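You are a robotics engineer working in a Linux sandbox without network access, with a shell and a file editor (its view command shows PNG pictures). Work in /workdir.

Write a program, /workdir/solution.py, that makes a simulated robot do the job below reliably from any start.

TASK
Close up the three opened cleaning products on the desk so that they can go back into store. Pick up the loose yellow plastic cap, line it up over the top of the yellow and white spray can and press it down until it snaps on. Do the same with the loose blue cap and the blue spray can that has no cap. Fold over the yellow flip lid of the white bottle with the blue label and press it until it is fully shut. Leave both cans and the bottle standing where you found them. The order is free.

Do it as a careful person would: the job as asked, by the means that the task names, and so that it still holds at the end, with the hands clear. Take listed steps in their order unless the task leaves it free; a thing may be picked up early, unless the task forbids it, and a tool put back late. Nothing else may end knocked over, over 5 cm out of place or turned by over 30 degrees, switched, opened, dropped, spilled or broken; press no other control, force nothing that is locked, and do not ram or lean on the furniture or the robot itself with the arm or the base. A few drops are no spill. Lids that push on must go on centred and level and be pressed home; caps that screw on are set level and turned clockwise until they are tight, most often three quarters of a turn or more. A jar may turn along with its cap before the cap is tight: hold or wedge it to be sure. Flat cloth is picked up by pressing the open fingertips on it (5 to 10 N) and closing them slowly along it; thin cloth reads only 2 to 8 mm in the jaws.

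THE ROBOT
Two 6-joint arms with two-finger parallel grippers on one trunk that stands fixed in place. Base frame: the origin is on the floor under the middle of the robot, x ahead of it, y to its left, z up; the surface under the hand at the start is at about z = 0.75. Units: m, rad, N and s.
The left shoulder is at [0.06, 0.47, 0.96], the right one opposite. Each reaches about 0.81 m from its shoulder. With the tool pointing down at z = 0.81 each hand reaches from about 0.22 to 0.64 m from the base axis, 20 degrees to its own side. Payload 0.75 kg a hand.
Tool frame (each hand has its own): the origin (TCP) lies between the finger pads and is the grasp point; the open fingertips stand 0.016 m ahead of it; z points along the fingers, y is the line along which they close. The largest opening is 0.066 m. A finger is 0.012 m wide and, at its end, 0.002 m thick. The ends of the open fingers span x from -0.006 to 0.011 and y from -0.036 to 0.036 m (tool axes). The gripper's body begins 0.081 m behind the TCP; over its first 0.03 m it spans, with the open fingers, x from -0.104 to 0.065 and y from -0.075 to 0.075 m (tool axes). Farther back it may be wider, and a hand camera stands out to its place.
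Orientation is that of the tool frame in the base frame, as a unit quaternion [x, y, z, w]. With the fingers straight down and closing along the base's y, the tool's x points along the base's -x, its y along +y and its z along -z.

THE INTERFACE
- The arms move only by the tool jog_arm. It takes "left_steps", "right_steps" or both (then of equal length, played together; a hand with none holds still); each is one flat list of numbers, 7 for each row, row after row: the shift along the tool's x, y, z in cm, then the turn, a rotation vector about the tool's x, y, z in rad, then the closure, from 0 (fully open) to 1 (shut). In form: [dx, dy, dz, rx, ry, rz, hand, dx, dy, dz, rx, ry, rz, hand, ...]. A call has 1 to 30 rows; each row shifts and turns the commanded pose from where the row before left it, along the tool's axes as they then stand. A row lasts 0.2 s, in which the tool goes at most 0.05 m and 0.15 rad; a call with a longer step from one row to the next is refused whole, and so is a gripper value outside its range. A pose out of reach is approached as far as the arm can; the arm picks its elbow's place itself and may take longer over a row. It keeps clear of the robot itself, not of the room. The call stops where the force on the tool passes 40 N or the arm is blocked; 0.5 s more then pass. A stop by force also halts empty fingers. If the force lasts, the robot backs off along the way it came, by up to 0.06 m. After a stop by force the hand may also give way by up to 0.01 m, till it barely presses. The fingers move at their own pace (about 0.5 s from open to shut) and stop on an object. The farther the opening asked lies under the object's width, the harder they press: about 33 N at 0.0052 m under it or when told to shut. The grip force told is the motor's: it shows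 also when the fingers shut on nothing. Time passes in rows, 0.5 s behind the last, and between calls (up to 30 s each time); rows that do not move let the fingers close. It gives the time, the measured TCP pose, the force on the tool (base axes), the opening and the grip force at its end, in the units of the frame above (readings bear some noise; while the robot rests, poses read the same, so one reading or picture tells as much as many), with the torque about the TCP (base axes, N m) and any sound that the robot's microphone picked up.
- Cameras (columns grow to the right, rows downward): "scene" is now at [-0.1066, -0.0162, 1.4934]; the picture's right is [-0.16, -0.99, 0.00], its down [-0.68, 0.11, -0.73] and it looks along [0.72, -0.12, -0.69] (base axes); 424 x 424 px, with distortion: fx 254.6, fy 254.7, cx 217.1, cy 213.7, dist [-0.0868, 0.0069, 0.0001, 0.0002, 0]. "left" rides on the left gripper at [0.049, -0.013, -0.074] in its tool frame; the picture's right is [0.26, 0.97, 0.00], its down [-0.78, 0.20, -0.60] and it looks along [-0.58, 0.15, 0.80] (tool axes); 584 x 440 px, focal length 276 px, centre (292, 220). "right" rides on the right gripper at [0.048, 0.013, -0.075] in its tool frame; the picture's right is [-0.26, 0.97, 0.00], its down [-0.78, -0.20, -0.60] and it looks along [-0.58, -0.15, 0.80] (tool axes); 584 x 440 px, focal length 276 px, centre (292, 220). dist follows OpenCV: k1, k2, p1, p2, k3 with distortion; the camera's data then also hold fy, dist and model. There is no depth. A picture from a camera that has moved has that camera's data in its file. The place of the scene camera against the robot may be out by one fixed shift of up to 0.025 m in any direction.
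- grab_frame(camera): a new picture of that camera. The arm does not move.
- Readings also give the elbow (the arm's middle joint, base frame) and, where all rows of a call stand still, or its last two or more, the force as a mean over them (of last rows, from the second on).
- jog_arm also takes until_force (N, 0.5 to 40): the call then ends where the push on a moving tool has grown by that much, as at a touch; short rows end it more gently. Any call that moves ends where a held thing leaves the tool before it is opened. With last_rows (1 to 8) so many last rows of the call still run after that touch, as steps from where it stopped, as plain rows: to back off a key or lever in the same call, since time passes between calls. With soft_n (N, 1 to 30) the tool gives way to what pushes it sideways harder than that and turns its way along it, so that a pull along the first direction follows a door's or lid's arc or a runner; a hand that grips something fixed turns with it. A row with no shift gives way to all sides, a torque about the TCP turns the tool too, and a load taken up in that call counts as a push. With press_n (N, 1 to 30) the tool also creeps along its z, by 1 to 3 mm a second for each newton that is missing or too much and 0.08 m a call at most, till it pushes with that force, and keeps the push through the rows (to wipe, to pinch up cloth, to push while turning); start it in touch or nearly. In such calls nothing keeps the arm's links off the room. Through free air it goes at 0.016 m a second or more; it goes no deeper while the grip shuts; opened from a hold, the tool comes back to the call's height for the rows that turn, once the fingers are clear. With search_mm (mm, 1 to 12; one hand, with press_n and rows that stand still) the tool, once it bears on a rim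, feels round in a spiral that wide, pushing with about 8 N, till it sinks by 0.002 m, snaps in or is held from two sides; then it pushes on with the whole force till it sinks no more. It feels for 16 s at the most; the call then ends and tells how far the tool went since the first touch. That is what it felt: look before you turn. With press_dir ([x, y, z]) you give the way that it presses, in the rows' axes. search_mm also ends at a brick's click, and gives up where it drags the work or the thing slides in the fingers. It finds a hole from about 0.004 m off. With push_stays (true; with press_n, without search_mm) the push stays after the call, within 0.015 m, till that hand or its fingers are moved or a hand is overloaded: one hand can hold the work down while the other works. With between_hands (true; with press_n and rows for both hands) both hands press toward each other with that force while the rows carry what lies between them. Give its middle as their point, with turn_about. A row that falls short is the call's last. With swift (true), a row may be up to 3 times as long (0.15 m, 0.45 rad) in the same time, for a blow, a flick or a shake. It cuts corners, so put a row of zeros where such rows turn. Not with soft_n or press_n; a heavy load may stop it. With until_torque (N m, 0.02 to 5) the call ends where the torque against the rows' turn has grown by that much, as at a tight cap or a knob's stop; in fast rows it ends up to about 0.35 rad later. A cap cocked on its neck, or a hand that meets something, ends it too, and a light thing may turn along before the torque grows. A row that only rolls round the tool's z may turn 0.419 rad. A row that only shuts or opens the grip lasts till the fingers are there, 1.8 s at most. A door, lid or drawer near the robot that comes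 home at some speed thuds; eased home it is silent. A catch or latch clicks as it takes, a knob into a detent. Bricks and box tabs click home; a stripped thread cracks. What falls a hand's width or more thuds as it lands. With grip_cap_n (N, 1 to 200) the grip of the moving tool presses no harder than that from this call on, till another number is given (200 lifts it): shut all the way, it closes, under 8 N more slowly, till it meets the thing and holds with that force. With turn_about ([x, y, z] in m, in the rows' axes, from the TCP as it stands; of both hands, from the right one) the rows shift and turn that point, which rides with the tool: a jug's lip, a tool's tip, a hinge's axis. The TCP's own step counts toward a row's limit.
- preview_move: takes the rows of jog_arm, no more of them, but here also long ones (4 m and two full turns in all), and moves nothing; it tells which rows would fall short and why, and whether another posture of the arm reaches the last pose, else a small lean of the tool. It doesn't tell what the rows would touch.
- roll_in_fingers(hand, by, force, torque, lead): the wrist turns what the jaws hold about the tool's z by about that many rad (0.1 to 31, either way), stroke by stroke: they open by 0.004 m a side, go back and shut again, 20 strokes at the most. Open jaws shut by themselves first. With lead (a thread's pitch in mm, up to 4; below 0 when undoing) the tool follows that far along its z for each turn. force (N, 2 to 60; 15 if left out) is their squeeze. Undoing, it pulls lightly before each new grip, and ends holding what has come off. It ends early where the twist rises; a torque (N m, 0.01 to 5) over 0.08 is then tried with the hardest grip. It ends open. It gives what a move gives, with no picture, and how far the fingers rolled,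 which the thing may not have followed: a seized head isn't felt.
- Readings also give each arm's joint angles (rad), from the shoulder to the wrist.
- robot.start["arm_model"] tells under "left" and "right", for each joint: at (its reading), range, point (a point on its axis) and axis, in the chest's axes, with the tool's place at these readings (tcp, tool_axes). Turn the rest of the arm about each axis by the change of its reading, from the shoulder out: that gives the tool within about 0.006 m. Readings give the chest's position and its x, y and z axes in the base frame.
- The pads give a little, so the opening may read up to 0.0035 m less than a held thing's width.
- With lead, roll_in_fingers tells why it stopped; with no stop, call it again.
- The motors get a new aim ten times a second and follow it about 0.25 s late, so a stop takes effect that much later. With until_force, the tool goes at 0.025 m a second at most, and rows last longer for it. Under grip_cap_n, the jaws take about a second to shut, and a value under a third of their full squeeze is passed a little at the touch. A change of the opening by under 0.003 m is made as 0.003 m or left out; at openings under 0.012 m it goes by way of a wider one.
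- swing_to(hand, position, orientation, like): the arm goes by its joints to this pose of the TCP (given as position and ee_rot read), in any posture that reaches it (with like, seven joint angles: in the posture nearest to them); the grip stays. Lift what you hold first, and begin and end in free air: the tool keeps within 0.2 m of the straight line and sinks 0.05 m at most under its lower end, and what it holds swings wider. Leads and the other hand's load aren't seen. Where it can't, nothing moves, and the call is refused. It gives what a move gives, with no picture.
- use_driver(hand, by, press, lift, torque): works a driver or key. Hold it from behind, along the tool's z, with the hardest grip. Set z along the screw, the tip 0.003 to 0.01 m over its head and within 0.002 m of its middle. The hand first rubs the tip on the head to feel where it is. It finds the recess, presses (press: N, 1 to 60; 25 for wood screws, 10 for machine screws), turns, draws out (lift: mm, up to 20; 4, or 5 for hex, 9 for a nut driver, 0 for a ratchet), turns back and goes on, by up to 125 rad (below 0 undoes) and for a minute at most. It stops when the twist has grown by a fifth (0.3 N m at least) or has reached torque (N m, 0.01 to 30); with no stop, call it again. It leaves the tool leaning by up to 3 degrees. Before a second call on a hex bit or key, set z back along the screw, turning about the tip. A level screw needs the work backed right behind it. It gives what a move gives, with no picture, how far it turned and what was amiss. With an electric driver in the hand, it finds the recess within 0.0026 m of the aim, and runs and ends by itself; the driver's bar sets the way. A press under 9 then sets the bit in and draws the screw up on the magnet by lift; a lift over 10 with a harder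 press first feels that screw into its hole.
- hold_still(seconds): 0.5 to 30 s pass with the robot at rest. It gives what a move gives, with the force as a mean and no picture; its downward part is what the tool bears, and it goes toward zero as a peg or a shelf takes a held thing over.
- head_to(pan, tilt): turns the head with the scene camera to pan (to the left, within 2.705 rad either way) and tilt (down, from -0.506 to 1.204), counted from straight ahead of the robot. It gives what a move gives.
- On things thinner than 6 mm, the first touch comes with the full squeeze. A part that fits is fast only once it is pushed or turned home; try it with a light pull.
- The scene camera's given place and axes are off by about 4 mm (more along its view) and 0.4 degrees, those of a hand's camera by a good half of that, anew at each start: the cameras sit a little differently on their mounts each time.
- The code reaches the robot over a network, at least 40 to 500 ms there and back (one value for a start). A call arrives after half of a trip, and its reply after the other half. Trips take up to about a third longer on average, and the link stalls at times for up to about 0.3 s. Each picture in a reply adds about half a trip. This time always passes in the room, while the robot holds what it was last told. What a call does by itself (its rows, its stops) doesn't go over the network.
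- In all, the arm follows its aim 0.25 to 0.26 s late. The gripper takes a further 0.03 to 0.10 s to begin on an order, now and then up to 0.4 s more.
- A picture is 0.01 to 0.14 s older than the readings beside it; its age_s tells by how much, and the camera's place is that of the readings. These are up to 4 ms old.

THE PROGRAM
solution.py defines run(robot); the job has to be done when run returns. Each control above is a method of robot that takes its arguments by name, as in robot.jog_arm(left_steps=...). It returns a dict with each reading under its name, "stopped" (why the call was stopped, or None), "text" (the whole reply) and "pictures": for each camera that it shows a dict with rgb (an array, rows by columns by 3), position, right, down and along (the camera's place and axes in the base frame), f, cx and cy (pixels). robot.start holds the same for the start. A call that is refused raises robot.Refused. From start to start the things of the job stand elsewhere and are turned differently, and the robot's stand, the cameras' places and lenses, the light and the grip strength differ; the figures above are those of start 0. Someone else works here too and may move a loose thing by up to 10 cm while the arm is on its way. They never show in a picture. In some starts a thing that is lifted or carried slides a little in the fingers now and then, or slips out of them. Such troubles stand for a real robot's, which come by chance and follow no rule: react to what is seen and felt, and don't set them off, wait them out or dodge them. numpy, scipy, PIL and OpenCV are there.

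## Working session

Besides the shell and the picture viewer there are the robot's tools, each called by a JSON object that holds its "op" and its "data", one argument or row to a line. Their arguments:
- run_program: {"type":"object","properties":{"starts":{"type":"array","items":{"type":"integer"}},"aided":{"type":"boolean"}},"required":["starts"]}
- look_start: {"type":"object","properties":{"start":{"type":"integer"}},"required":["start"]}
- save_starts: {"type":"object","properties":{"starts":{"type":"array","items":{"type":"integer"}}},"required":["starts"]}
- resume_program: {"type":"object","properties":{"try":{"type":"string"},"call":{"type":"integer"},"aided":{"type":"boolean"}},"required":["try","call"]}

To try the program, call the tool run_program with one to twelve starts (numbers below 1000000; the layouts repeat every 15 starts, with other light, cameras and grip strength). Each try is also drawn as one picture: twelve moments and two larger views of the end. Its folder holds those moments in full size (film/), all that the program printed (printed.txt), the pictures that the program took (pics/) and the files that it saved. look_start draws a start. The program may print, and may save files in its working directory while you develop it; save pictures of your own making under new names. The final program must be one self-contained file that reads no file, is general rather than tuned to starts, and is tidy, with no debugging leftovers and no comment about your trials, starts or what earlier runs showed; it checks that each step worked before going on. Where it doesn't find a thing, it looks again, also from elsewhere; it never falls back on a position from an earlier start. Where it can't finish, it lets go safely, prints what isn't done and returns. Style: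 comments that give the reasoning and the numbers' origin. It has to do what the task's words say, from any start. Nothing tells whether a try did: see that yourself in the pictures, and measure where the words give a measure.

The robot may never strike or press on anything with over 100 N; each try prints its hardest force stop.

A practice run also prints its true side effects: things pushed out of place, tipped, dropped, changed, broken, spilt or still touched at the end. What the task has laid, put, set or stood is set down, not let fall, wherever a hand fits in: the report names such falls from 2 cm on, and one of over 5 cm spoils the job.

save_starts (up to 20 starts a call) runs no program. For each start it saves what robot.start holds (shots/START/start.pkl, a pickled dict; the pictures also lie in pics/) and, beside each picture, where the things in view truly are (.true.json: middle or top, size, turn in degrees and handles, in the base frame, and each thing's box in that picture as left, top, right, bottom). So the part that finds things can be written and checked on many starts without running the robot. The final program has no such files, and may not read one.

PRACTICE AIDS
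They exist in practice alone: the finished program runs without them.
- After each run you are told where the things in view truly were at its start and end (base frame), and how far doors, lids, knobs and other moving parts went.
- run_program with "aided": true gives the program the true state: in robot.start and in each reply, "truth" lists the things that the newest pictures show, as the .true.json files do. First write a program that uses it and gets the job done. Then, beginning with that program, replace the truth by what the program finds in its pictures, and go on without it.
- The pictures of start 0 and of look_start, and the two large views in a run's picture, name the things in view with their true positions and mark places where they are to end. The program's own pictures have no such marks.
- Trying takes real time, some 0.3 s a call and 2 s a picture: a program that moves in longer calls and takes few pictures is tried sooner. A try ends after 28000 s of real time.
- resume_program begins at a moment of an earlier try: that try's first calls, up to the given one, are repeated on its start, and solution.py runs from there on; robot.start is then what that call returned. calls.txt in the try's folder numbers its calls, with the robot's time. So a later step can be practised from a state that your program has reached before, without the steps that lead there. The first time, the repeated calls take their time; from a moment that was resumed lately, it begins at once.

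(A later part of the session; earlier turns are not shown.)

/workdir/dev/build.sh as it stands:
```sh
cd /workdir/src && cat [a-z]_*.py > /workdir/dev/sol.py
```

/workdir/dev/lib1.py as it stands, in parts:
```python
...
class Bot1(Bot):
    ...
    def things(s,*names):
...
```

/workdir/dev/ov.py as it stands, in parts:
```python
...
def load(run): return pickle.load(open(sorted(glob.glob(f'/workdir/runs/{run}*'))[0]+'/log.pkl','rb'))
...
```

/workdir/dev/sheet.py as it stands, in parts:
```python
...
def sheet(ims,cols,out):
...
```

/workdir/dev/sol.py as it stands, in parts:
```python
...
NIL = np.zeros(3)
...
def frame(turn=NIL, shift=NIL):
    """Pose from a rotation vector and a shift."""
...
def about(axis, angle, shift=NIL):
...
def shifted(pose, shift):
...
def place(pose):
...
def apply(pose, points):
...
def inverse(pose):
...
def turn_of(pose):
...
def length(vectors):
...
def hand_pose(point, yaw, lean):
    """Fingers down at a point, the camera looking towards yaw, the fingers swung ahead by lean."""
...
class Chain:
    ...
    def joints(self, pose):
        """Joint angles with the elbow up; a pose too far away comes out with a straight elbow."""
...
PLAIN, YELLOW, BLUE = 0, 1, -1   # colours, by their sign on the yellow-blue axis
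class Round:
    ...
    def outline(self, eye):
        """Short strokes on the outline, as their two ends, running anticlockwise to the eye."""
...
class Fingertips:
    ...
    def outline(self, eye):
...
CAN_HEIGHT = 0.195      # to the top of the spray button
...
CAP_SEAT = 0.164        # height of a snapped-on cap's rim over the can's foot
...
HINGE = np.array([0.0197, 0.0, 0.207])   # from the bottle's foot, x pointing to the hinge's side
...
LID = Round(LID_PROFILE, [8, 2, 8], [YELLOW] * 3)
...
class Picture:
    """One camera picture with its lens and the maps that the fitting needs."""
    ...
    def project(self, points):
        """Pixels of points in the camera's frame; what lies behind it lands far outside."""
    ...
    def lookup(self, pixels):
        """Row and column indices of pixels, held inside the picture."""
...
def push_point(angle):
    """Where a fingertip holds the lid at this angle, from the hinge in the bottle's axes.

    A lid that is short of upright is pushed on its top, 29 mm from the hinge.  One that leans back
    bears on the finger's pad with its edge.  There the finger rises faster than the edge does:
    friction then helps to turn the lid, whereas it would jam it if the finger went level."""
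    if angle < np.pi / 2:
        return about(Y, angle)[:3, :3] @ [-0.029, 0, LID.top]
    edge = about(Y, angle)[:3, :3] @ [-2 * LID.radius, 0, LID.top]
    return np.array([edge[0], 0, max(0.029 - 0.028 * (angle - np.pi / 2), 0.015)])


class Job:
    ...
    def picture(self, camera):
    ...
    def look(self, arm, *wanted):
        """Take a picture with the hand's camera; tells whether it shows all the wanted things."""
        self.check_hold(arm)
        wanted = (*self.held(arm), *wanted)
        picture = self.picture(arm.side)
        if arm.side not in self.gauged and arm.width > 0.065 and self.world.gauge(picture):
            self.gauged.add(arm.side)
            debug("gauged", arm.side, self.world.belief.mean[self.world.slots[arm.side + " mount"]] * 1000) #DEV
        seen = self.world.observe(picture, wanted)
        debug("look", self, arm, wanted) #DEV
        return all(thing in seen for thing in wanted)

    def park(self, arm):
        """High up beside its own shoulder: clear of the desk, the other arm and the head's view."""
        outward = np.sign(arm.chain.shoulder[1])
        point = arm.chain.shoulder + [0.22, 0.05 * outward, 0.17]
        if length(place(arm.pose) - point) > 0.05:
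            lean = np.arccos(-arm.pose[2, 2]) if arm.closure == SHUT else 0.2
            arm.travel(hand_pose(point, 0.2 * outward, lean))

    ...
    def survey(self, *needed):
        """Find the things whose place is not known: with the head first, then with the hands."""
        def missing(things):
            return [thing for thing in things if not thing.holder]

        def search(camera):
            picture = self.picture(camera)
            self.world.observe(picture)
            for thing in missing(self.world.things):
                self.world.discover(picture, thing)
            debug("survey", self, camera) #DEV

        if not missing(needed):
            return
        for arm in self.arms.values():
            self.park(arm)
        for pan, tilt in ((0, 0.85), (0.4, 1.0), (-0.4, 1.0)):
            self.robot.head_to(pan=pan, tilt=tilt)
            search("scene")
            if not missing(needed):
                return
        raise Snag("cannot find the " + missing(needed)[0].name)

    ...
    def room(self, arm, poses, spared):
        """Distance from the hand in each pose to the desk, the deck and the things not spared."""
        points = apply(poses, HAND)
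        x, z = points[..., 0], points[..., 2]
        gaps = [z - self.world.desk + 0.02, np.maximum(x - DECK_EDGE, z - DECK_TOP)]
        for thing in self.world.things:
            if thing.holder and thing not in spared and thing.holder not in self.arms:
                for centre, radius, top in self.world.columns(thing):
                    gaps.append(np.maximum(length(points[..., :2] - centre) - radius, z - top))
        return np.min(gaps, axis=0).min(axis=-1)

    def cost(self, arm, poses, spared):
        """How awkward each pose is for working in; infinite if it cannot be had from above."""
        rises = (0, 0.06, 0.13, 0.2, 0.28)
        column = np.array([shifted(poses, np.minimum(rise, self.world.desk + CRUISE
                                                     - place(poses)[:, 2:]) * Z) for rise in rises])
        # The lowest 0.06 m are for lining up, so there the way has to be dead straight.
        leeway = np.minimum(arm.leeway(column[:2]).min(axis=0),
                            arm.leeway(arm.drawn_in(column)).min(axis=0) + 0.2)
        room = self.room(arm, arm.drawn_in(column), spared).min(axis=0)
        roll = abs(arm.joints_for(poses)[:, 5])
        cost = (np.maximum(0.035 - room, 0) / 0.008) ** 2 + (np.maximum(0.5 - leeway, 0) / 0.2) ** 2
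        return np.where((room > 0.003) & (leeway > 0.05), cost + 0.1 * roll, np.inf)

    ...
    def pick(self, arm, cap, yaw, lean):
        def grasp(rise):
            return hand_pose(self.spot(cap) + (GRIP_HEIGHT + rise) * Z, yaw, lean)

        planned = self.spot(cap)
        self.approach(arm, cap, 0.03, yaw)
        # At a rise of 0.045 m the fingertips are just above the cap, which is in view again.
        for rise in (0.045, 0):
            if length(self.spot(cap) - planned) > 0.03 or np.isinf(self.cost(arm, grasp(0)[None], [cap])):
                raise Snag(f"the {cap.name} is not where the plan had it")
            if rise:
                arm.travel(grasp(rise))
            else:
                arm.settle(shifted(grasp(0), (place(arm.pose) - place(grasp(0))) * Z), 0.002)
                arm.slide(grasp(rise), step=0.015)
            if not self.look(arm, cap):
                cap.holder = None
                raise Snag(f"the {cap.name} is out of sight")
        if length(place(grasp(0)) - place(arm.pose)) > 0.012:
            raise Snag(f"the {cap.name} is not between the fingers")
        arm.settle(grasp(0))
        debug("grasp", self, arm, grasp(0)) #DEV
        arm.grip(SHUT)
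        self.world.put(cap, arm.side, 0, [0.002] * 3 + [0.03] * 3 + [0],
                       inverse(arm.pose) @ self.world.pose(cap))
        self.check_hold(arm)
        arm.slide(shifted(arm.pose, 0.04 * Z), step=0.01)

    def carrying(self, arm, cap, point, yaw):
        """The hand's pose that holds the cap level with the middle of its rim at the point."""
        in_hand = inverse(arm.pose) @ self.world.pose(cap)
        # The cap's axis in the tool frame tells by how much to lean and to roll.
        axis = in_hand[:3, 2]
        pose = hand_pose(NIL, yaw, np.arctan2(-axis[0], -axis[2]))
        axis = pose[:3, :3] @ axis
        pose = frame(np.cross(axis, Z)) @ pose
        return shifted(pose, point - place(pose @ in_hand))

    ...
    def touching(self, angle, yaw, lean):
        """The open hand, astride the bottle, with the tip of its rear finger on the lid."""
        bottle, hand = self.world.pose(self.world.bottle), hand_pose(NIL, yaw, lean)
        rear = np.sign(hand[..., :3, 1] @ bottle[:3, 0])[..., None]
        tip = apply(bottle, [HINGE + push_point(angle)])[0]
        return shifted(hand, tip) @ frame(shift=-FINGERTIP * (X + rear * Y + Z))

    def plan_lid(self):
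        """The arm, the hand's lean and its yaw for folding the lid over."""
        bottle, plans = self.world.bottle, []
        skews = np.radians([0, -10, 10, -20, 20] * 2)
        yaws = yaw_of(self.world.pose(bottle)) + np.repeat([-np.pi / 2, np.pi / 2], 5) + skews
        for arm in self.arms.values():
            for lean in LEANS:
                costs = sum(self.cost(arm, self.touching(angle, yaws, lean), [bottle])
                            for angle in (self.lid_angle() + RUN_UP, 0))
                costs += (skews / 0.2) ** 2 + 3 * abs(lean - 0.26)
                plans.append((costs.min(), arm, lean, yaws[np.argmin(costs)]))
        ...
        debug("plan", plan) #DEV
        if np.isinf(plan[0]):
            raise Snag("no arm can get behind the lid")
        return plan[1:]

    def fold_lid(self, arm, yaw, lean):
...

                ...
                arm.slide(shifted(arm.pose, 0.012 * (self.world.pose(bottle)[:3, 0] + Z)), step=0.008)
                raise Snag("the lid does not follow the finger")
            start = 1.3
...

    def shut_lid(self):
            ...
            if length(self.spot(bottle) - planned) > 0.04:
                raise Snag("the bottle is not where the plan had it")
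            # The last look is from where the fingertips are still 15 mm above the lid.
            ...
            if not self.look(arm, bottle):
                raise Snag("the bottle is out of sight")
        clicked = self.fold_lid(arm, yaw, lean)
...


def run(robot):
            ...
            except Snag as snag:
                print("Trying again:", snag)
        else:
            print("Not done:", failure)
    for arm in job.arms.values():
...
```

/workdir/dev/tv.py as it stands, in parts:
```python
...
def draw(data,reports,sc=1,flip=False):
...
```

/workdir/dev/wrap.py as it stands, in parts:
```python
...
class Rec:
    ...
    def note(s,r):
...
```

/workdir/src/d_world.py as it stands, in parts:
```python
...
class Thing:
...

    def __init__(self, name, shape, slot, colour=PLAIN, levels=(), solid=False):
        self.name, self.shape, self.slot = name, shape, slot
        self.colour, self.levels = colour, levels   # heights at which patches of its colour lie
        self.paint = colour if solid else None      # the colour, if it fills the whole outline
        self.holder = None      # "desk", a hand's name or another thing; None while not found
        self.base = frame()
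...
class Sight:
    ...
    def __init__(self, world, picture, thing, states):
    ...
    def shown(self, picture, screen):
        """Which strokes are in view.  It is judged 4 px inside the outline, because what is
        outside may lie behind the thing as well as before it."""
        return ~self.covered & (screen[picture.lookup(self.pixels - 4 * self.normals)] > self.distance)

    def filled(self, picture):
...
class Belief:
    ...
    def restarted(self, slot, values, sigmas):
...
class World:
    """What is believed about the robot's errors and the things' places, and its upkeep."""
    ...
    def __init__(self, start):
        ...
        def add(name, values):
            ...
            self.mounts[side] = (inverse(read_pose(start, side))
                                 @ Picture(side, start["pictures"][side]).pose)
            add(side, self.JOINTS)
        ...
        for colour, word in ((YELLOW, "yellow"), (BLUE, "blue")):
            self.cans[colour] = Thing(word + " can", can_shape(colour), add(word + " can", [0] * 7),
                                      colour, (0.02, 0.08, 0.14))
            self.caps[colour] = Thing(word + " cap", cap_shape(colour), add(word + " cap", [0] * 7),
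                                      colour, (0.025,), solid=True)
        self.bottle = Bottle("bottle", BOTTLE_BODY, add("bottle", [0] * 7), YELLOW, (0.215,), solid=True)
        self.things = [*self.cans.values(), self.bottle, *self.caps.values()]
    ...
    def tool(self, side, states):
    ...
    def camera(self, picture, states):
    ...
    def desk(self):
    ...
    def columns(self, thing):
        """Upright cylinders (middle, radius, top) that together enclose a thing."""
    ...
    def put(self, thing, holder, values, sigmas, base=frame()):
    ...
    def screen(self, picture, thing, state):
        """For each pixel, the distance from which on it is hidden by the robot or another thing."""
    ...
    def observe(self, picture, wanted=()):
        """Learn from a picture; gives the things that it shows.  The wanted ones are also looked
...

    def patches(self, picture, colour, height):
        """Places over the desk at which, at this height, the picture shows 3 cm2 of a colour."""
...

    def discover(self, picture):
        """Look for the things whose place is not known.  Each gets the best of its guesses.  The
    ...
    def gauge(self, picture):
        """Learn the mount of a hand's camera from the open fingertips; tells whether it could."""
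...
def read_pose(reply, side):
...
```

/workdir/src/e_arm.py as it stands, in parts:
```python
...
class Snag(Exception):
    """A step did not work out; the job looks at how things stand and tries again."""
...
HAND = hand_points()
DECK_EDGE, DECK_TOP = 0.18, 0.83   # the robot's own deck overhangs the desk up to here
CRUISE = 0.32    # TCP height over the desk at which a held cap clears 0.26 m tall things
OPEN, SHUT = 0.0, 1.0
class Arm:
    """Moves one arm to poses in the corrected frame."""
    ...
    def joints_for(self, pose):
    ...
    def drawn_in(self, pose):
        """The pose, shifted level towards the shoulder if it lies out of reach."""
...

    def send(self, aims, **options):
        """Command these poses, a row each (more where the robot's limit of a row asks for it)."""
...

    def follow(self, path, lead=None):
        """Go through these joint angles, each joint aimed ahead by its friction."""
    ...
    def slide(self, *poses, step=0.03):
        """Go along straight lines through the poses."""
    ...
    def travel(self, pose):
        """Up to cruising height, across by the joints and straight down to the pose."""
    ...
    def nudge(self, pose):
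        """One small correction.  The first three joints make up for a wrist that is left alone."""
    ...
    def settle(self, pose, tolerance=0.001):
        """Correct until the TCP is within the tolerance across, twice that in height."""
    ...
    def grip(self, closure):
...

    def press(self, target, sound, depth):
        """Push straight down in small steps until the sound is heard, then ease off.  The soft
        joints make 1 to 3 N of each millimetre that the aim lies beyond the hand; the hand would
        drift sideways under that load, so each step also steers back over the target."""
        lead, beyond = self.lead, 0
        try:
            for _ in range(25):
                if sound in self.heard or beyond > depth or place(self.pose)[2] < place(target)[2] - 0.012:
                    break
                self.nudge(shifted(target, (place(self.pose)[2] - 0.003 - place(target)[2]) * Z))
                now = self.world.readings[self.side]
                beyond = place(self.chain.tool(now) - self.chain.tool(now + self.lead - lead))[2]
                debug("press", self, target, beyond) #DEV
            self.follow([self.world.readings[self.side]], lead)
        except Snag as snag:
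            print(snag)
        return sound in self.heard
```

```bash
cd /workdir; python - <<'EOF'
p='src/d_world.py'; s=open(p).read()
a=s.index("    def patches(self"); b=s.index("    def discover(self")
s=s[:a]+'''    def pixels(self, picture, x, y, height):
        """Where the picture has these places over the desk, and whether that is inside it."""
        points = np.stack(np.broadcast_arrays(x, y, self.desk + height), axis=-1)
        pixels = picture.project(apply(inverse(self.camera(picture, self.belief.mean[None])), points))
        return pixels, ((pixels > 0) & (pixels < picture.size)).all(axis=-1)

    def patches(self, picture, colour, height):
        """Places over the desk at which, at this height, the picture shows 2 cm2 of a colour."""
        x, y = np.mgrid[0.08:0.76:0.005, -0.75:0.75:0.005]
        pixels, inside = self.pixels(picture, x, y, height)
        mask = inside & (picture.tints[colour][picture.lookup(pixels)] > 0.35)
        count, labels = cv2.connectedComponents(mask.astype(np.uint8))
        patches = [labels == k for k in range(1, count)]
        return [(x[patch].mean(), y[patch].mean()) for patch in patches if patch.sum() >= 8]

    def guesses(self, picture, thing):
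        """Where to look for a thing whose place is not known: holder, state and its sigmas."""
        if thing is self.bottle:
            # The hinge may be on any side.  An opened lid stands a little past upright.
            return [("desk", [*spot, 0, 0, 0, yaw, angle], [0.02, 0.02, 0, 0, 0, 1, 0.3])
                    for spot in self.patches(picture, YELLOW, HINGE[2] + 0.008)
                    for yaw, angle in ((0, 1.9), (2.1, 1.9), (-2.1, 1.9), (0, 0.5))]
        if thing.paint is None:
            # A can may show its white back, so all that the arms reach is searched, piece by piece.
            x, y = np.mgrid[0.28:0.6:0.24, -0.48:0.5:0.24]
            inside = self.pixels(picture, x, y, 0.1)[1]
            return [("desk", [*spot, 0, 0, 0, 0, 0], [0.08, 0.08, 0, 0, 0, 0, 0])
                    for spot in zip(x[inside], y[inside])]
        can = self.cans[thing.paint]
        return [("desk", [*spot, 0, 0, 0, 0, 0], [0.02, 0.02, 0, 0, 0, 0, 0])
                for spot in self.patches(picture, thing.paint, thing.shape.top / 2)
                ] + [(can, *self.PERCHED)] * bool(can.holder)

'''+s[b:]
s=s.replace('''    def __init__(self, name, shape, slot, colour=PLAIN, levels=(), solid=False):
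        self.name, self.shape, self.slot = name, shape, slot
        self.colour, self.levels = colour, levels   # heights at which patches of its colour lie
        self.paint = colour if solid else None      # the colour, if it fills the whole outline
''','''    def __init__(self, name, shape, slot, paint=None):
        self.name, self.shape, self.slot = name, shape, slot
        self.paint = paint      # the colour that fills the whole outline, if one does
''')
s=s.replace('''[0] * 7),
                                      colour, (0.02, 0.08, 0.14))''','[0] * 7))').replace("colour, (0.025,), solid=True)","colour)").replace("YELLOW, (0.215,), solid=True)","YELLOW)")
open(p,'w').write(s)
EOF
sh dev/build.sh; cd dev; export OMP_NUM_THREADS=1; python tv2.py runs 011_start{1,2,3,4,5,6,7,8,9,10,11,12} > /tmp/a.txt 2>&1 & cat > t2.py <<'EOF'
from tv import *
ims=[]
for run in ('011_start9','011_start12','011_start1'):
    L=pickle.load(open(f'../runs/{run}/log.pkl','rb')); d=L['shots'][0]['pic']; w=World(L['start']); pic=Picture('scene',d); w.discover(pic)
    R=[r for r in w.reports if 'cap' in r[0]]
    print(run,' | '.join(f"{n} {ok} {r['seen']:.2f}/{r['good']:.2f}/{r['fill']:.2f}" for n,ok,r in R if r['seen']>.2))
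    d=dict(d); d['rgb']=d['rgb'].copy(); d['rgb'][pic.robot,0]+=60
    ims.append(draw(d,R,5)[1200:1550,850:1700])
sheet(ims,1,'/workdir/v/s.png')
EOF
python t2.py; wait; cat /tmp/a.txt
```

```text
011_start9 yellow cap False 1.00/0.61/0.81 | yellow cap False 0.50/0.08/0.17 | yellow cap False 1.00/0.46/0.05 | blue cap True 0.63/0.98/0.80 | blue cap True 0.63/0.98/0.80 | blue cap False 1.00/0.40/0.22 | yellow cap False 1.00/0.61/0.81 | yellow cap False 0.50/0.08/0.17 | yellow cap False 1.00/0.44/0.06 | blue cap True 0.63/0.98/0.80 | blue cap False 1.00/0.40/0.22
011_start12 yellow cap True 1.00/0.72/0.82 | yellow cap False 0.38/0.57/0.47 | yellow cap False 1.00/0.50/0.11 | blue cap False 1.00/0.62/0.46 | blue cap False 1.00/0.40/0.19 | yellow cap True 1.00/0.72/0.82 | yellow cap False 0.38/0.57/0.47 | yellow cap False 1.00/0.45/0.11 | blue cap False 1.00/0.62/0.44 | blue cap False 1.00/0.40/0.19
011_start1 yellow cap True 1.00/0.68/0.79 | yellow cap False 1.00/0.46/0.06 | blue cap True 0.71/0.96/0.72 | blue cap True 0.71/0.96/0.72 | blue cap False 1.00/0.42/0.26 | yellow cap True 1.00/0.68/0.79 | yellow cap False 1.00/0.46/0.06 | blue cap True 0.69/0.96/0.73 | blue cap True 0.71/0.96/0.72 | blue cap False 1.00/0.42/0.26
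011_start1 11.4s yellow can 0.91(10) e27 | blue can 0.94(10) e25 | bottle 0.99(12) e- | yellow cap 0.68(8) e- | blue cap 0.68(14) e- [-0.    2.03]
011_start2 7.9s yellow can 0.85(10) e10 | blue can 0.9(10) e10 | bottle 0.97(12) e- | yellow cap 0.99(4) e- | blue cap 0.99(3) e- [-0.01  1.96]
011_start3 9.3s yellow can 0.81(10) e7 | blue can 0.92(10) e8 | bottle 0.97(12) e- | yellow cap 0.99(4) e- | blue cap 0.99(8) e- [-0.03  1.95]
011_start4 9.3s yellow can 0.91(10) e35 | blue can 0.97(10) e36 | bottle 0.96(12) e38 | yellow cap 0.99(4) e- | blue cap 0.99(6) e- [-0.01  1.98]
011_start5 9.2s yellow can 0.96(10) e22 | blue can 0.95(10) e21 | bottle 1.0(12) e- | yellow cap 0.99(4) e- | blue cap 0.99(6) e- [0.01 1.98]
011_start6 8.5s yellow can 0.96(10) e9 | blue can 0.88(10) e11 | bottle 1.0(12) e- | yellow cap 0.99(4) e214 | blue cap 0.99(3) e10 [0.01 2.07]
011_start7 9.4s yellow can 0.85(10) e4 | blue can 0.91(10) e7 | bottle 0.99(12) e6 | yellow cap 0.79(8) e- | blue cap 0.99(6) e- [0.79 2.01]
011_start8 8.9s yellow can 0.91(10) e11 | blue can 0.95(10) e19 | bottle 0.97(8) e- | yellow cap 0.99(4) e214 | blue cap 0.99(6) e12 [6.28 2.03]
011_start9 9.7s yellow can 0.93(10) e15 | blue can 0.94(10) e15 | bottle 0.96(8) e- | yellow cap 0(8) e- | blue cap 0.62(8) e- [0.   2.04]
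011_start10 9.0s yellow can 0.88(10) e4 | blue can 0.77(20) e5 | bottle 1.0(8) e- | yellow cap 0.99(3) e- | blue cap 0.99(1) e- [-0.    1.93]
011_start11 8.8s yellow can 0.95(10) e2 | blue can 0.95(10) e2 | bottle 1.0(12) e- | yellow cap 0.99(4) e223 | blue cap 0.99(4) e4 [0.   2.02]
011_start12 9.9s yellow can 0.85(10) e19 | blue can 0.85(10) e27 | bottle 0.96(12) e- | yellow cap 0.72(8) e- | blue cap 0(7) e- [-0.01  1.96]
```

View /workdir/v/s.png

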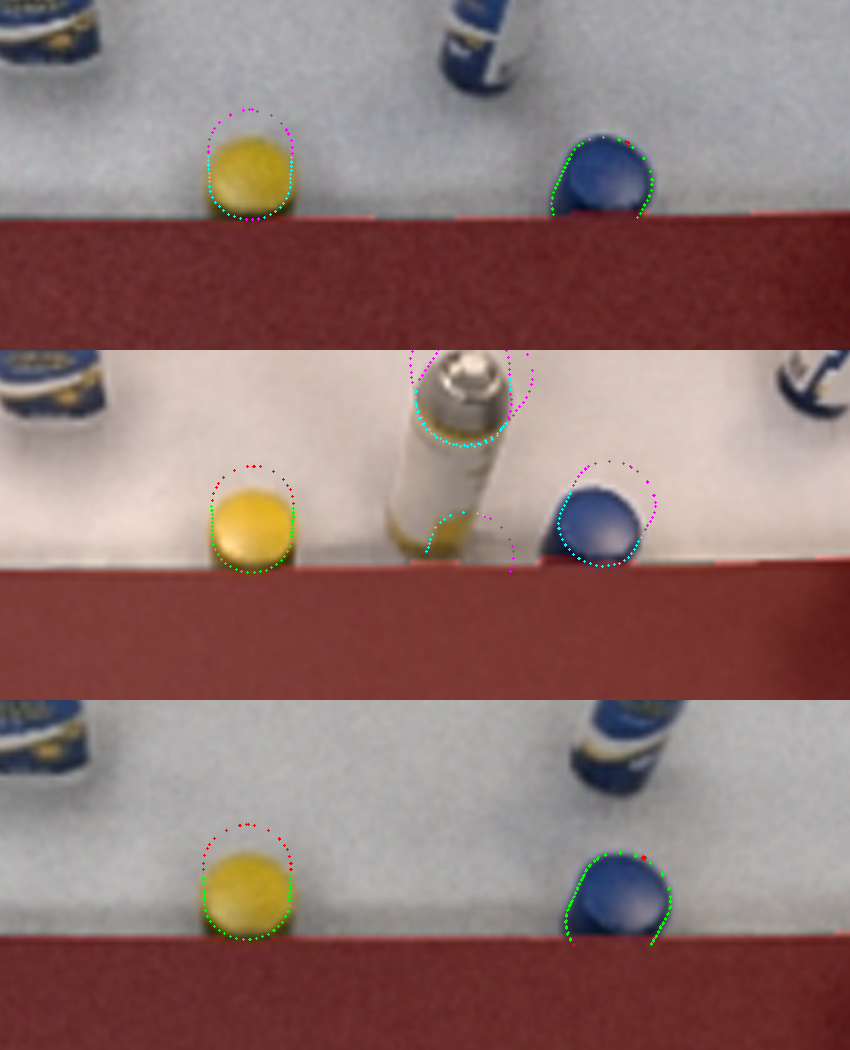

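```bash
cd /workdir; python - <<'EOF'
p='src/d_world.py'; s=open(p).read()
s=s.replace('''        """Which strokes are in view.  It is judged 4 px inside the outline, because what is
        outside may lie behind the thing as well as before it."""
        return ~self.covered & (screen[picture.lookup(self.pixels - 4 * self.normals)] > self.distance)
''','''        """Which strokes are in view.  A hand's camera may have the black robot behind a thing as
        well as before it, so there this is judged inside the outline."""
        probes = self.pixels + (1.5 if picture.camera == "scene" else -4) * self.normals
        return ~self.covered & (screen[picture.lookup(probes)] > self.distance)
''')
open(p,'w').write(s)
EOF
cat > src/f_job.py <<'EOF'

# ----------------------------------------------------------------------------------- the job

GRIP_HEIGHT = 0.032   # of the TCP over a cap's rim: the pads hold its upper two thirds
HOVER = CAN_HEIGHT + 0.018   # height of a carried cap's rim as it passes over the spray button
LINE_UP = CAP_SEAT + 0.015   # there the rim still has 8 mm of play round the can's dome
FINGERTIP = np.array([0.008, 0.033, 0.016])   # the lowest corner of an open, leaning finger
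RUN_UP = 0.45         # the finger starts this far behind the lid: 13 mm at its edge
YAWS = np.radians(np.arange(-180, 180, 15))
LEANS = np.radians(np.arange(10, 55, 5))
BEST_LEAN = 0.26      # the camera sees the work well and its housing stays clear of the desk
ATTEMPTS = 7


def debug(*args): #DEV
    pass #DEV


def yaw_of(pose):
    return np.arctan2(-pose[0, 1], pose[1, 1])


def lean_of(pose):
    return np.arccos(np.clip(-pose[2, 2], -1, 1))


def push_point(angle):
    """Where a fingertip holds the lid at this angle, from the hinge in the bottle's axes.

    A lid that is short of upright is pushed on its top, 29 mm from the hinge.  One that leans back
    bears on the finger's pad with its edge.  There the finger rises faster than the edge does:
    friction then helps to turn the lid, whereas it could jam it and tip the bottle otherwise."""
    if angle < np.pi / 2:
        return about(Y, angle)[:3, :3] @ [-0.029, 0, LID.top]
    edge = about(Y, angle)[:3, :3] @ [-2 * LID.radius, 0, LID.top]
    return np.array([edge[0], 0, max(0.029 - 0.028 * (angle - np.pi / 2), 0.015)])


class Job:
    def __init__(self, robot):
        self.robot = robot
        self.world = World(robot.start)
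        self.arms = {side: Arm(robot, self.world, side) for side in ("left", "right")}
        self.gauged = set()    # the hands whose camera has been checked against its fingers
        self.snapped = set()   # the caps that were heard to snap on
        self.homes = []        # where caps have stood: the only spots known to be free of clutter
        self.surveys = 0

    def spot(self, thing):
        return place(self.world.pose(thing))

    def held(self, arm):
        return [cap for cap in self.world.caps.values() if cap.holder == arm.side]

    def check_hold(self, arm):
        for cap in self.held(arm):
            if arm.width < 1.6 * cap.shape.radius:
                cap.holder = None
                raise Snag(f"the {cap.name} has slipped from the fingers")

    def park(self, arm):
        """High up beside its own shoulder: clear of the desk, the other arm and the head's view."""
        outward = np.sign(arm.chain.shoulder[1])
        point = arm.chain.shoulder + [0.22, 0.05 * outward, 0.17]
        if length(place(arm.pose) - point) > 0.05:
            arm.travel(hand_pose(point, 0.2 * outward, lean_of(arm.pose) if self.held(arm) else 0.2))

    def make_way(self, arm):
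        for other in self.arms.values():
            if other is not arm:
                self.park(other)

    # Looking.

    def picture(self, camera):
        return Picture(camera, self.robot.grab_frame(camera=camera)["pictures"][camera])

    def look(self, arm, *wanted):
        """Take a picture with the hand's camera; tells whether it shows all the wanted things."""
        self.check_hold(arm)
        wanted = (*self.held(arm), *wanted)
        picture = self.picture(arm.side)
        if arm.side not in self.gauged and arm.closure == OPEN and self.world.gauge(picture):
            self.gauged.add(arm.side)
            debug("gauged", arm.side, self.world.belief.mean[self.world.slots[arm.side + " mount"]] * 1000) #DEV
        seen = self.world.observe(picture, wanted)
        debug("look", self, arm, wanted) #DEV
        return all(thing in seen for thing in wanted)

    def viewpoints(self, arm, point, yaw, lean=BEST_LEAN, height=CRUISE):
        """Up to three poses at a height over the desk from which the camera sees a point."""
        # Lines of sight in the tool frame: between the open fingers, or past a held cap.
        sights = [(-0.25, 0.55, 1), (-0.25, -0.55, 1)] if self.held(arm) else [(-0.45, 0, 1)]
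        poses = []
        for turn in (0, 0.7, -0.7, 1.4, -1.4, 2.2, -2.2):
            for sight in sights:
                pose = hand_pose((self.world.desk + height) * Z, yaw + turn, lean)
                camera, ray = place(pose @ self.world.mounts[arm.side]), pose[:3, :3] @ sight
                pose = arm.drawn_in(shifted(pose, point - camera - ray * (point - camera)[2] / ray[2]))
                # Further back stands the robot's mast.
                if arm.leeway(pose) > 0.05 and place(pose)[0] > 0.1:
                    poses.append(pose)
        return poses[:3]

    def inspect(self, arm, things, level, *view):
        """Look at things, from further sides if need be, aiming at a level over the first one's
        foot.  If they do not show, the last one counts as lost."""
        for pose in self.viewpoints(arm, self.spot(things[0]) + level * Z, *view):
            arm.travel(pose)
            if self.look(arm, *things):
                return
        things[-1].holder = None
        raise Snag(f"the {things[-1].name} is not where it should be")

    def survey(self, *needed):
        """Find what is needed and not yet found: with the head, and failing that with the hands."""
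        def search(camera):
            picture = self.picture(camera)
            self.world.observe(picture)
            self.world.discover(picture)
            debug("survey", self, camera) #DEV
            return all(thing.holder for thing in needed)

        def with_head():
            for arm in self.arms.values():
                self.park(arm)
            for pan, tilt in ((0, 0.85), (0.4, 1.0), (-0.4, 1.0)):
                self.robot.head_to(pan=pan, tilt=tilt)
                if search("scene"):
                    return True

        def with_hands():
            for arm in self.arms.values():
                self.make_way(arm)
                # Looking back, a hand also sees the strip that the deck hides from the head.
                for x, y, yaw in ((0.24, 0.1, np.pi), (0.24, 0.35, np.pi), (0.48, 0.25, 0)):
                    point = [x, y * np.sign(arm.chain.shoulder[1]), self.world.desk]
                    for pose in self.viewpoints(arm, point, yaw)[:1]:
                        arm.travel(pose)
                        if search(arm.side):
                            return True

        if all(thing.holder for thing in needed):
            return
        # What has misled the head may do so again, so every third search starts with the hands.
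        self.surveys += 1
        if not any(way() for way in [with_head, with_hands][::-1 if self.surveys % 3 == 0 else 1]):
            raise Snag("cannot find the " + " or the ".join(t.name for t in needed if not t.holder))
        self.homes += [self.spot(cap) for cap in self.world.caps.values() if cap.holder == "desk"]

    # Planning.

    def room(self, poses, spared):
        """Distance from the hand in each pose to the desk, the deck and the things not spared."""
        points = apply(poses, HAND)
        x, z = points[..., 0], points[..., 2]
        # The desk's height is well known, so it takes 0.02 m less margin than the rest.
        gaps = [z - self.world.desk + 0.02, np.maximum(x - DECK_EDGE, z - DECK_TOP)]
        for thing in self.world.things:
            if thing.holder and thing not in spared and thing.holder not in self.arms:
                for centre, radius, top in self.world.columns(thing):
                    gaps.append(np.maximum(length(points[..., :2] - centre) - radius, z - top))
        return np.min(gaps, axis=0).min(axis=-1)

    def cost(self, arm, poses, spared):
        """How awkward each pose is for working in; infinite if it cannot be had from above."""
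        headroom = self.world.desk + CRUISE - place(poses)[:, 2:]
        column = np.array([shifted(poses, np.minimum(rise, headroom) * Z)
                           for rise in (0, 0.06, 0.13, 0.2, 0.28)])
        # The lowest 0.06 m are for lining up, so there the way has to be dead straight.
        leeway = np.minimum(arm.leeway(column[:2]).min(axis=0),
                            arm.leeway(arm.drawn_in(column)).min(axis=0) + 0.2)
        room = self.room(arm.drawn_in(column), spared).min(axis=0)
        roll = abs(arm.joints_for(poses)[:, 5])
        cost = (np.maximum(0.035 - room, 0) / 0.008) ** 2 + (np.maximum(0.5 - leeway, 0) / 0.2) ** 2
        return np.where((room > 0.003) & (leeway > 0.05), cost + 0.1 * roll, np.inf)

    def plan_carry(self, start, goal, spared):
        """The arm, the hand's lean and its two yaws for taking a cap from one point to another;
        None if neither arm can.  The cap stays level, so the lean is the same at both ends."""
        plans = []
        for arm in self.arms.values():
            for lean in LEANS:
                costs = np.array([self.cost(arm, hand_pose(point + GRIP_HEIGHT * Z, YAWS, lean), spared[:k])
                                  for point, k in ((start, 1), (goal, 2))])
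                plans.append((costs.min(axis=1).sum() + 3 * abs(lean - BEST_LEAN), arm, lean,
                              *YAWS[costs.argmin(axis=1)]))
        cost, *plan = min(plans, key=lambda plan: plan[0])
        debug("plan", (cost, *plan)) #DEV
        return plan if cost < np.inf else None

    def carrying(self, arm, cap, point, yaw):
        """The hand's pose that holds the cap level with the middle of its rim at the point."""
        in_hand = inverse(arm.pose) @ self.world.pose(cap)
        # The cap's axis in the tool frame tells by how much to lean and to roll.
        axis = in_hand[:3, 2]
        pose = hand_pose(NIL, yaw, np.arctan2(-axis[0], -axis[2]))
        pose = frame(np.cross(pose[..., :3, :3] @ axis, Z)) @ pose
        return shifted(pose, point - place(pose @ in_hand))

    def carrying_yaw(self, arm, cap, point, spared):
        """The best yaw for bringing the held cap to a point; None if there is none."""
        costs = self.cost(arm, self.carrying(arm, cap, point, YAWS), spared)
        return YAWS[costs.argmin()] if costs.min() < np.inf else None

    def free_spots(self, cap):
        """Places for standing a cap, nearest first; last, one that both arms reach."""
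        spots = sorted(self.homes, key=lambda spot: length(spot - self.spot(cap)))
        others = [self.spot(thing) for thing in self.world.things
                  if thing.holder == "desk" and thing is not cap]
        return [spot * (X + Y) + self.world.desk * Z for spot in [*spots, 0.28 * X]
                if all(length((spot - other)[:2]) > 0.07 for other in others)]

    # The caps.

    def pick(self, arm, cap, yaw, lean):
        def grasp(rise=0):
            return hand_pose(self.spot(cap) + (GRIP_HEIGHT + rise) * Z, yaw, lean)

        def check_plan():
            if (length(self.spot(cap) - planned) > 0.03
                    or np.isinf(self.cost(arm, grasp()[None], [cap, cap.holder]))):
                raise Snag(f"the {cap.name} is not where the plan had it")

        def check_sight():
            if not self.look(arm, cap):
                raise Snag(f"the {cap.name} is no longer before the fingers")
            check_plan()

        planned = self.spot(cap)
        self.inspect(arm, [cap], 0.03, yaw)
        check_plan()
        # Here the fingertips are 10 mm above the cap, which has come into view again.
        arm.travel(grasp(0.045))
        check_sight()
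        arm.settle(grasp(0.045), 0.002)
        arm.slide(grasp(), step=0.015)
        check_sight()
        if length(place(grasp()) - place(arm.pose)) > 0.015:
            raise Snag(f"the {cap.name} is not between the fingers")
        arm.settle(grasp())
        debug("grasp", self, arm, grasp()) #DEV
        arm.grip(SHUT)
        self.world.put(cap, arm.side, 0, [0.002] * 3 + [0.03] * 3 + [0],
                       inverse(arm.pose) @ self.world.pose(cap))
        self.check_hold(arm)

    def lift(self, arm):
        arm.slide(shifted(arm.pose, 0.04 * Z), step=0.01)
        self.look(arm)

    def release(self, arm, cap, holder, *state):
        arm.grip(OPEN)
        self.world.put(cap, holder, *state)
        arm.slide(shifted(arm.pose, 0.06 * Z), step=0.012)

    def set_down(self, arm, cap, spots):
        """Stand the held cap on the first of the spots that the arm can get at."""
        for spot in spots:
            yaw = self.carrying_yaw(arm, cap, spot, [cap])
            if yaw is not None:
                self.make_way(arm)
                arm.travel(self.carrying(arm, cap, spot + 0.04 * Z, yaw))
                self.look(arm)
                arm.slide(self.carrying(arm, cap, spot + 0.004 * Z, yaw), step=0.008)
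                arm.settle(self.carrying(arm, cap, spot + 0.001 * Z, yaw), 0.002)
                stands = [*self.spot(cap)[:2], 0, 0, 0, 0, 0], [0.004, 0.004, 0, 0, 0, 0, 0]
                return self.release(arm, cap, "desk", *stands)
        raise Snag(f"there is nowhere to put the {cap.name}")

    def fetch(self, cap, can):
        """Take the cap off the desk with an arm that also reaches the can."""
        seat = self.spot(can) + CAP_SEAT * Z
        plan = self.plan_carry(self.spot(cap), seat, [cap, can])
        if not plan:
            self.relay(cap, can)
            return self.fetch(cap, can)
        arm, lean, take, give = plan
        self.make_way(arm)
        self.inspect(arm, [can], 0.12, give)
        self.pick(arm, cap, take, lean)
        self.lift(arm)

    def relay(self, cap, can):
        """Bring a cap that has got out of the can's arm's reach to where that arm can take it."""
        for spot in self.free_spots(cap):
            plan = self.plan_carry(self.spot(cap), spot, [cap])
            if plan and self.plan_carry(spot, self.spot(can) + CAP_SEAT * Z, [cap, can]):
                arm, lean, take, _ = plan
                self.make_way(arm)
                self.pick(arm, cap, take, lean)
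                self.lift(arm)
                self.set_down(arm, cap, [spot])
                raise Snag(f"the {cap.name} had to be handed over")
        cap.holder = None
        raise Snag(f"no arm can carry the {cap.name} to its can")

    def bring_over(self, arm, cap, can):
        """Carry the cap to just above the can's spray button."""
        def choose_yaw():
            yaw = self.carrying_yaw(arm, cap, self.spot(can) + CAP_SEAT * Z, [cap, can])
            # After sliding by 15 mm, the cap hangs on the last third of the pads.
            if yaw is None or place(arm.pose)[2] - self.spot(cap)[2] > GRIP_HEIGHT + 0.015:
                self.set_down(arm, cap, self.free_spots(cap))
                raise Snag(f"the {cap.name} needs a new grip")
            return yaw

        # The cap hides what lies straight ahead, so the can is first looked at from the side.
        self.inspect(arm, [can], 0.12, choose_yaw(), lean_of(self.carrying(arm, cap, NIL, 0)))
        yaw = choose_yaw()
        # Drawn back along the fingers, the hand sees the can's shoulder under the cap's rim.
        low = self.carrying(arm, cap, self.spot(can) + LINE_UP * Z, yaw)
        back = low @ frame(shift=(HOVER - LINE_UP) / low[2, 2] * Z)
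        expected = self.spot(can)
        arm.travel(back)
        arm.settle(back, 0.003)
        if not self.look(arm, can) or length(self.spot(can) - expected) > 0.02:
            raise Snag(f"the {can.name} does not show under its cap")
        above = self.carrying(arm, cap, self.spot(can) + HOVER * Z, yaw)
        arm.slide(above, step=0.012)
        arm.settle(above, 0.002)

    def press_home(self, arm, cap, can):
        """Line the cap up over the can, level, and press until it snaps on."""
        def over(height):
            return self.carrying(arm, cap, self.spot(can) + height * Z, yaw)

        yaw = yaw_of(arm.pose)
        for _ in range(3):
            arm.slide(over(LINE_UP), step=0.008)
            for _ in range(4):
                arm.settle(over(LINE_UP))
                seen = self.look(arm, can)
                miss = length((self.spot(cap) - self.spot(can))[:2])
                if not seen or miss > 0.015:
                    raise Snag(f"the {cap.name} cannot be lined up with its can")
                if miss < 0.002:
                    break
            arm.settle(over(LINE_UP))
            if arm.press(over(CAP_SEAT), "snap", 0.03):
                self.snapped.add(cap)
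                break
        self.release(arm, cap, can, *(World.SEATED if cap in self.snapped else World.PERCHED))

    def close_can(self, colour):
        cap, can = self.world.caps[colour], self.world.cans[colour]
        self.survey(can, cap)
        if cap.holder == "desk":
            self.snapped.discard(cap)
            self.fetch(cap, can)
        if cap.holder is can:
            plan = self.plan_carry(self.spot(cap), self.spot(cap), [cap, can])
            if not plan:
                raise Snag(f"no arm reaches the {cap.name}")
            arm, lean, _, yaw = plan
            self.make_way(arm)
            if cap not in self.snapped:
                self.pick(arm, cap, yaw, lean)
                self.press_home(arm, cap, can)
        else:
            arm = self.arms[cap.holder]
            self.make_way(arm)
            self.bring_over(arm, cap, can)
            self.press_home(arm, cap, can)
            yaw = yaw_of(arm.pose)

        # The snap is the last millimetre, too little for a picture; that shows whether the cap has
        # stayed on, level and down.
        self.inspect(arm, [can, cap], 0.15, yaw, 0.55, 0.29)
        seat = self.world.belief.mean[cap.slot]
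        debug("seat", self, cap in self.snapped, True, seat) #DEV
        if seat[2] > CAP_SEAT + 0.004 or length(seat[3:5]) > 0.08:
            self.snapped.discard(cap)
        if cap not in self.snapped:
            raise Snag(f"the {cap.name} has not snapped on")

    # The flip lid.

    def lid_angle(self):
        return self.world.belief.mean[self.world.bottle.slot][6]

    def expect_lid(self, angle, sigma):
        self.world.belief = self.world.belief.restarted(self.world.bottle.slot.stop - 1, angle, sigma)

    def touching(self, angle, yaw, lean):
        """The open hand, astride the bottle, with the tip of its rear finger on the lid."""
        bottle, hand = self.world.pose(self.world.bottle), hand_pose(NIL, yaw, lean)
        rear = np.sign(hand[..., :3, 1] @ bottle[:3, 0])[..., None]
        tip = apply(bottle, [HINGE + push_point(angle)])[0]
        return shifted(hand, tip) @ frame(shift=-FINGERTIP * (X + rear * Y + Z))

    def plan_lid(self):
        """The arm, the hand's lean and its yaw for folding the lid over."""
        bottle, plans = self.world.bottle, []
        skews = np.radians([0, -10, 10, -20, 20] * 2)
        yaws = yaw_of(self.world.pose(bottle)) + np.repeat([-np.pi / 2, np.pi / 2], 5) + skews
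        for arm in self.arms.values():
            for lean in LEANS:
                costs = sum(self.cost(arm, self.touching(angle, yaws, lean), [bottle])
                            for angle in (self.lid_angle() + RUN_UP, 0))
                costs += (skews / 0.2) ** 2 + 3 * abs(lean - BEST_LEAN)
                plans.append((costs.min(), arm, lean, yaws[costs.argmin()]))
        cost, *plan = min(plans, key=lambda plan: plan[0])
        debug("plan", (cost, *plan)) #DEV
        if np.isinf(cost):
            bottle.holder = None
            raise Snag("no arm can get behind the lid")
        return plan

    def fold_lid(self, arm, yaw, lean):
        """Push the lid over with one finger and press it till it clicks; tells whether it did."""
        def sweep(first, last):
            arm.slide(*[self.touching(angle, yaw, lean) for angle in np.linspace(first, last, 9)], step=0.008)

        bottle, start = self.world.bottle, self.lid_angle() + RUN_UP
        arm.slide(self.touching(start, yaw, lean), step=0.012)
        arm.settle(self.touching(start, yaw, lean), 0.002)
        debug("lid", self, arm) #DEV
        if start > 1.4 + RUN_UP:
            # Up to here a lid that jams tilts the bottle by 5 degrees; it falls at about 13.
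            stood = self.spot(bottle)
            sweep(start, 1.3)
            self.expect_lid(1.3, 0.3)
            seen = self.look(arm, bottle)
            debug("lid", self, arm) #DEV
            if not seen or self.lid_angle() > 1.6 or length(self.spot(bottle) - stood) > 0.008:
                arm.slide(shifted(arm.pose, 0.012 * (self.world.pose(bottle)[:3, 0] + Z)), step=0.008)
                raise Snag("the lid does not follow the finger")
            start = 1.3
        sweep(start, 0.35)
        arm.settle(self.touching(0.35, yaw, lean), 0.002)
        debug("lid", self, arm) #DEV
        clicked = arm.press(self.touching(0, yaw, lean), "click", 0.015)
        self.expect_lid(0, 0.05 if clicked else 0.3)
        arm.slide(shifted(arm.pose, 0.05 * Z), step=0.012)
        return clicked

    def shut_lid(self):
        bottle = self.world.bottle
        self.survey(bottle)
        arm, lean, yaw = self.plan_lid()
        self.make_way(arm)
        planned = self.world.pose(bottle)
        self.inspect(arm, [bottle], 0.2, yaw, lean)
        for _ in range(2):
            change = inverse(planned) @ self.world.pose(bottle)
            if length(place(change)) > 0.05 or length(turn_of(change)) > 0.25:
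                raise Snag("the bottle is not where the plan had it")
            # Close looks, from where the fingertips are still well above an upright lid.
            above = self.touching(self.lid_angle() + RUN_UP, yaw, lean)
            above[2, 3] = self.world.desk + 0.285
            arm.travel(above @ frame(shift=-0.02 * Z))
            expected = self.spot(bottle)
            if not self.look(arm, bottle):
                raise Snag("the bottle is out of sight")
        if length(self.spot(bottle) - expected) > 0.006:
            raise Snag("the bottle is not where it was a moment ago")
        clicked = self.fold_lid(arm, yaw, lean)
        self.inspect(arm, [bottle], 0.2, yaw, 0.55, 0.28)
        debug("seat", self, clicked, True, self.world.belief.mean[bottle.slot]) #DEV
        # A lid that rests on its catch stands 8 degrees open.
        if self.lid_angle() > (0.08 if clicked else 0.03):
            raise Snag("the lid is not quite shut")

    # Carrying on after trouble.

    def attempt(self, step, attempts=ATTEMPTS):
        """Do a step, starting it anew after each snag; tells whether it got done."""
        for _ in range(attempts):
            try:
                self.take_stock()
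                step()
                return True
            except Snag as snag:
                print("Trying again:", snag)
        return False

    def take_stock(self):
        """Let a fallen cap come to rest, and open a hand that has lost it."""
        reply = self.robot.hold_still(seconds=1.5)
        for arm in self.arms.values():
            arm.note(reply)
            for cap in self.held(arm):
                if arm.width < 1.6 * cap.shape.radius:
                    cap.holder = None
            if arm.closure == SHUT and not self.held(arm):
                arm.grip(OPEN)

    def let_go(self):
        for arm in self.arms.values():
            for cap in self.held(arm):
                self.set_down(arm, cap, self.free_spots(cap))

    def withdraw(self):
        for arm in self.arms.values():
            self.park(arm)


def run(robot):
    job = Job(robot)
    # The lid comes first: standing open, it is in the hand's way over the desk.
    steps = {"the bottle's flip lid is not shut": job.shut_lid,
             "the yellow cap is not on its can": lambda: job.close_can(YELLOW),
             "the blue cap is not on its can": lambda: job.close_can(BLUE)}
    for failure, step in steps.items():
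        if not job.attempt(step):
            print("Not done:", failure)
            job.attempt(job.let_go, 3)
    job.attempt(job.withdraw, 3)
EOF
python - <<'EOF'
p='/workdir/src/e_arm.py'; s=open(p).read()
a=s.index("    def send(self"); b=s.index("    def follow(self")
s=s[:a]+'''    def note(self, reply):
        self.reply = reply
        self.heard += str(reply.get("heard", ""))
        self.world.readings[self.side] = self.chain.joints(read_pose(reply, self.side))

    def send(self, aims):
        """Command these poses, a row each (more where the robot's limit of a row asks for it)."""
        rows, reached, last = [], [], self.aim
        for aim in aims:
            step = inverse(last) @ aim
            count = int(max(length(place(step)) / 0.048, length(turn_of(step)) / 0.145)) + 1
            turn = turn_of(step) / count
            for k in range(count):
                rows.append([*100 * place(step) / count @ frame(k * turn)[:3, :3], *turn, self.closure])
                reached.append(last @ frame((k + 1) * turn, (k + 1) * place(step) / count))
            last = aim
        for first in range(0, len(rows), 30):
            try:
                reply = self.robot.jog_arm(**{self.side + "_steps": np.ravel(rows[first:first + 30]).tolist()})
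            except self.robot.Refused as refusal:
                raise Snag(f"the {self.side} arm refused a move: {refusal}") from refusal
            self.note(reply)
            self.aim = reached[first:first + 30][-1]
            trouble = reply["stopped"] or next((key for key in reply if "out of reach" in key), None)
            if trouble:
                self.aim, self.way = read_pose(reply, self.side), np.zeros(6)
                raise Snag(f"the {self.side} arm stopped: {trouble}")

'''+s[b:]
a=s.index("    def press(self")
s=s[:a]+'''    def press(self, target, sound, depth):
        """Push straight down in small steps until the sound is heard, then ease off.  The soft
        joints make 1 to 3 N of each millimetre that the aim lies beyond the hand; the hand would
        drift sideways under that load, so each step also steers back over the target.  It gives
        up at `depth` beyond, or at 30 N, the most that a push fit asks for."""
        lead, self.heard = self.lead, ""
        for _ in range(30):
            self.nudge(shifted(target, (place(self.pose)[2] - 0.003 - place(target)[2]) * Z))
            now = self.world.readings[self.side]
            beyond = place(self.chain.tool(now) - self.chain.tool(now + self.lead - lead))[2]
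            debug("press", self, target, beyond) #DEV
            if (sound in self.heard or beyond > depth or self.reply[self.side + "_force"][2] > 30
                    or place(self.pose)[2] < place(target)[2] - 0.012):
                break
        self.follow([self.world.readings[self.side]], lead)
        return sound in self.heard

'''
open(p,'w').write(s)
EOF
sh dev/build.sh; cd dev; export OMP_NUM_THREADS=1; python tv2.py runs 011_start{1,9,12,7} 
```

```text
011_start1 5.1s yellow can 0.91(10) e32 | blue can 0.94(10) e29 | bottle 0.99(12) e- | yellow cap 0.54(8) e- | blue cap 0.56(13) e- [-0.    2.03]
011_start9 4.9s yellow can 0.92(10) e2 | blue can 0.94(10) e6 | bottle 0.96(12) e- | yellow cap 0.58(8) e- | blue cap 0.54(9) e- [0.01 2.03]
011_start12 6.6s yellow can 0.88(20) e21 | blue can 0.85(10) e26 | bottle 0.96(12) e- | yellow cap 0.58(7) e- | blue cap 0.52(8) e- [-0.04  1.75]
011_start7 5.0s yellow can 0.82(10) e11 | blue can 0.91(10) e8 | bottle 0.99(12) e10 | yellow cap 0.68(8) e- | blue cap 0.99(6) e- [0.79 1.98]
```

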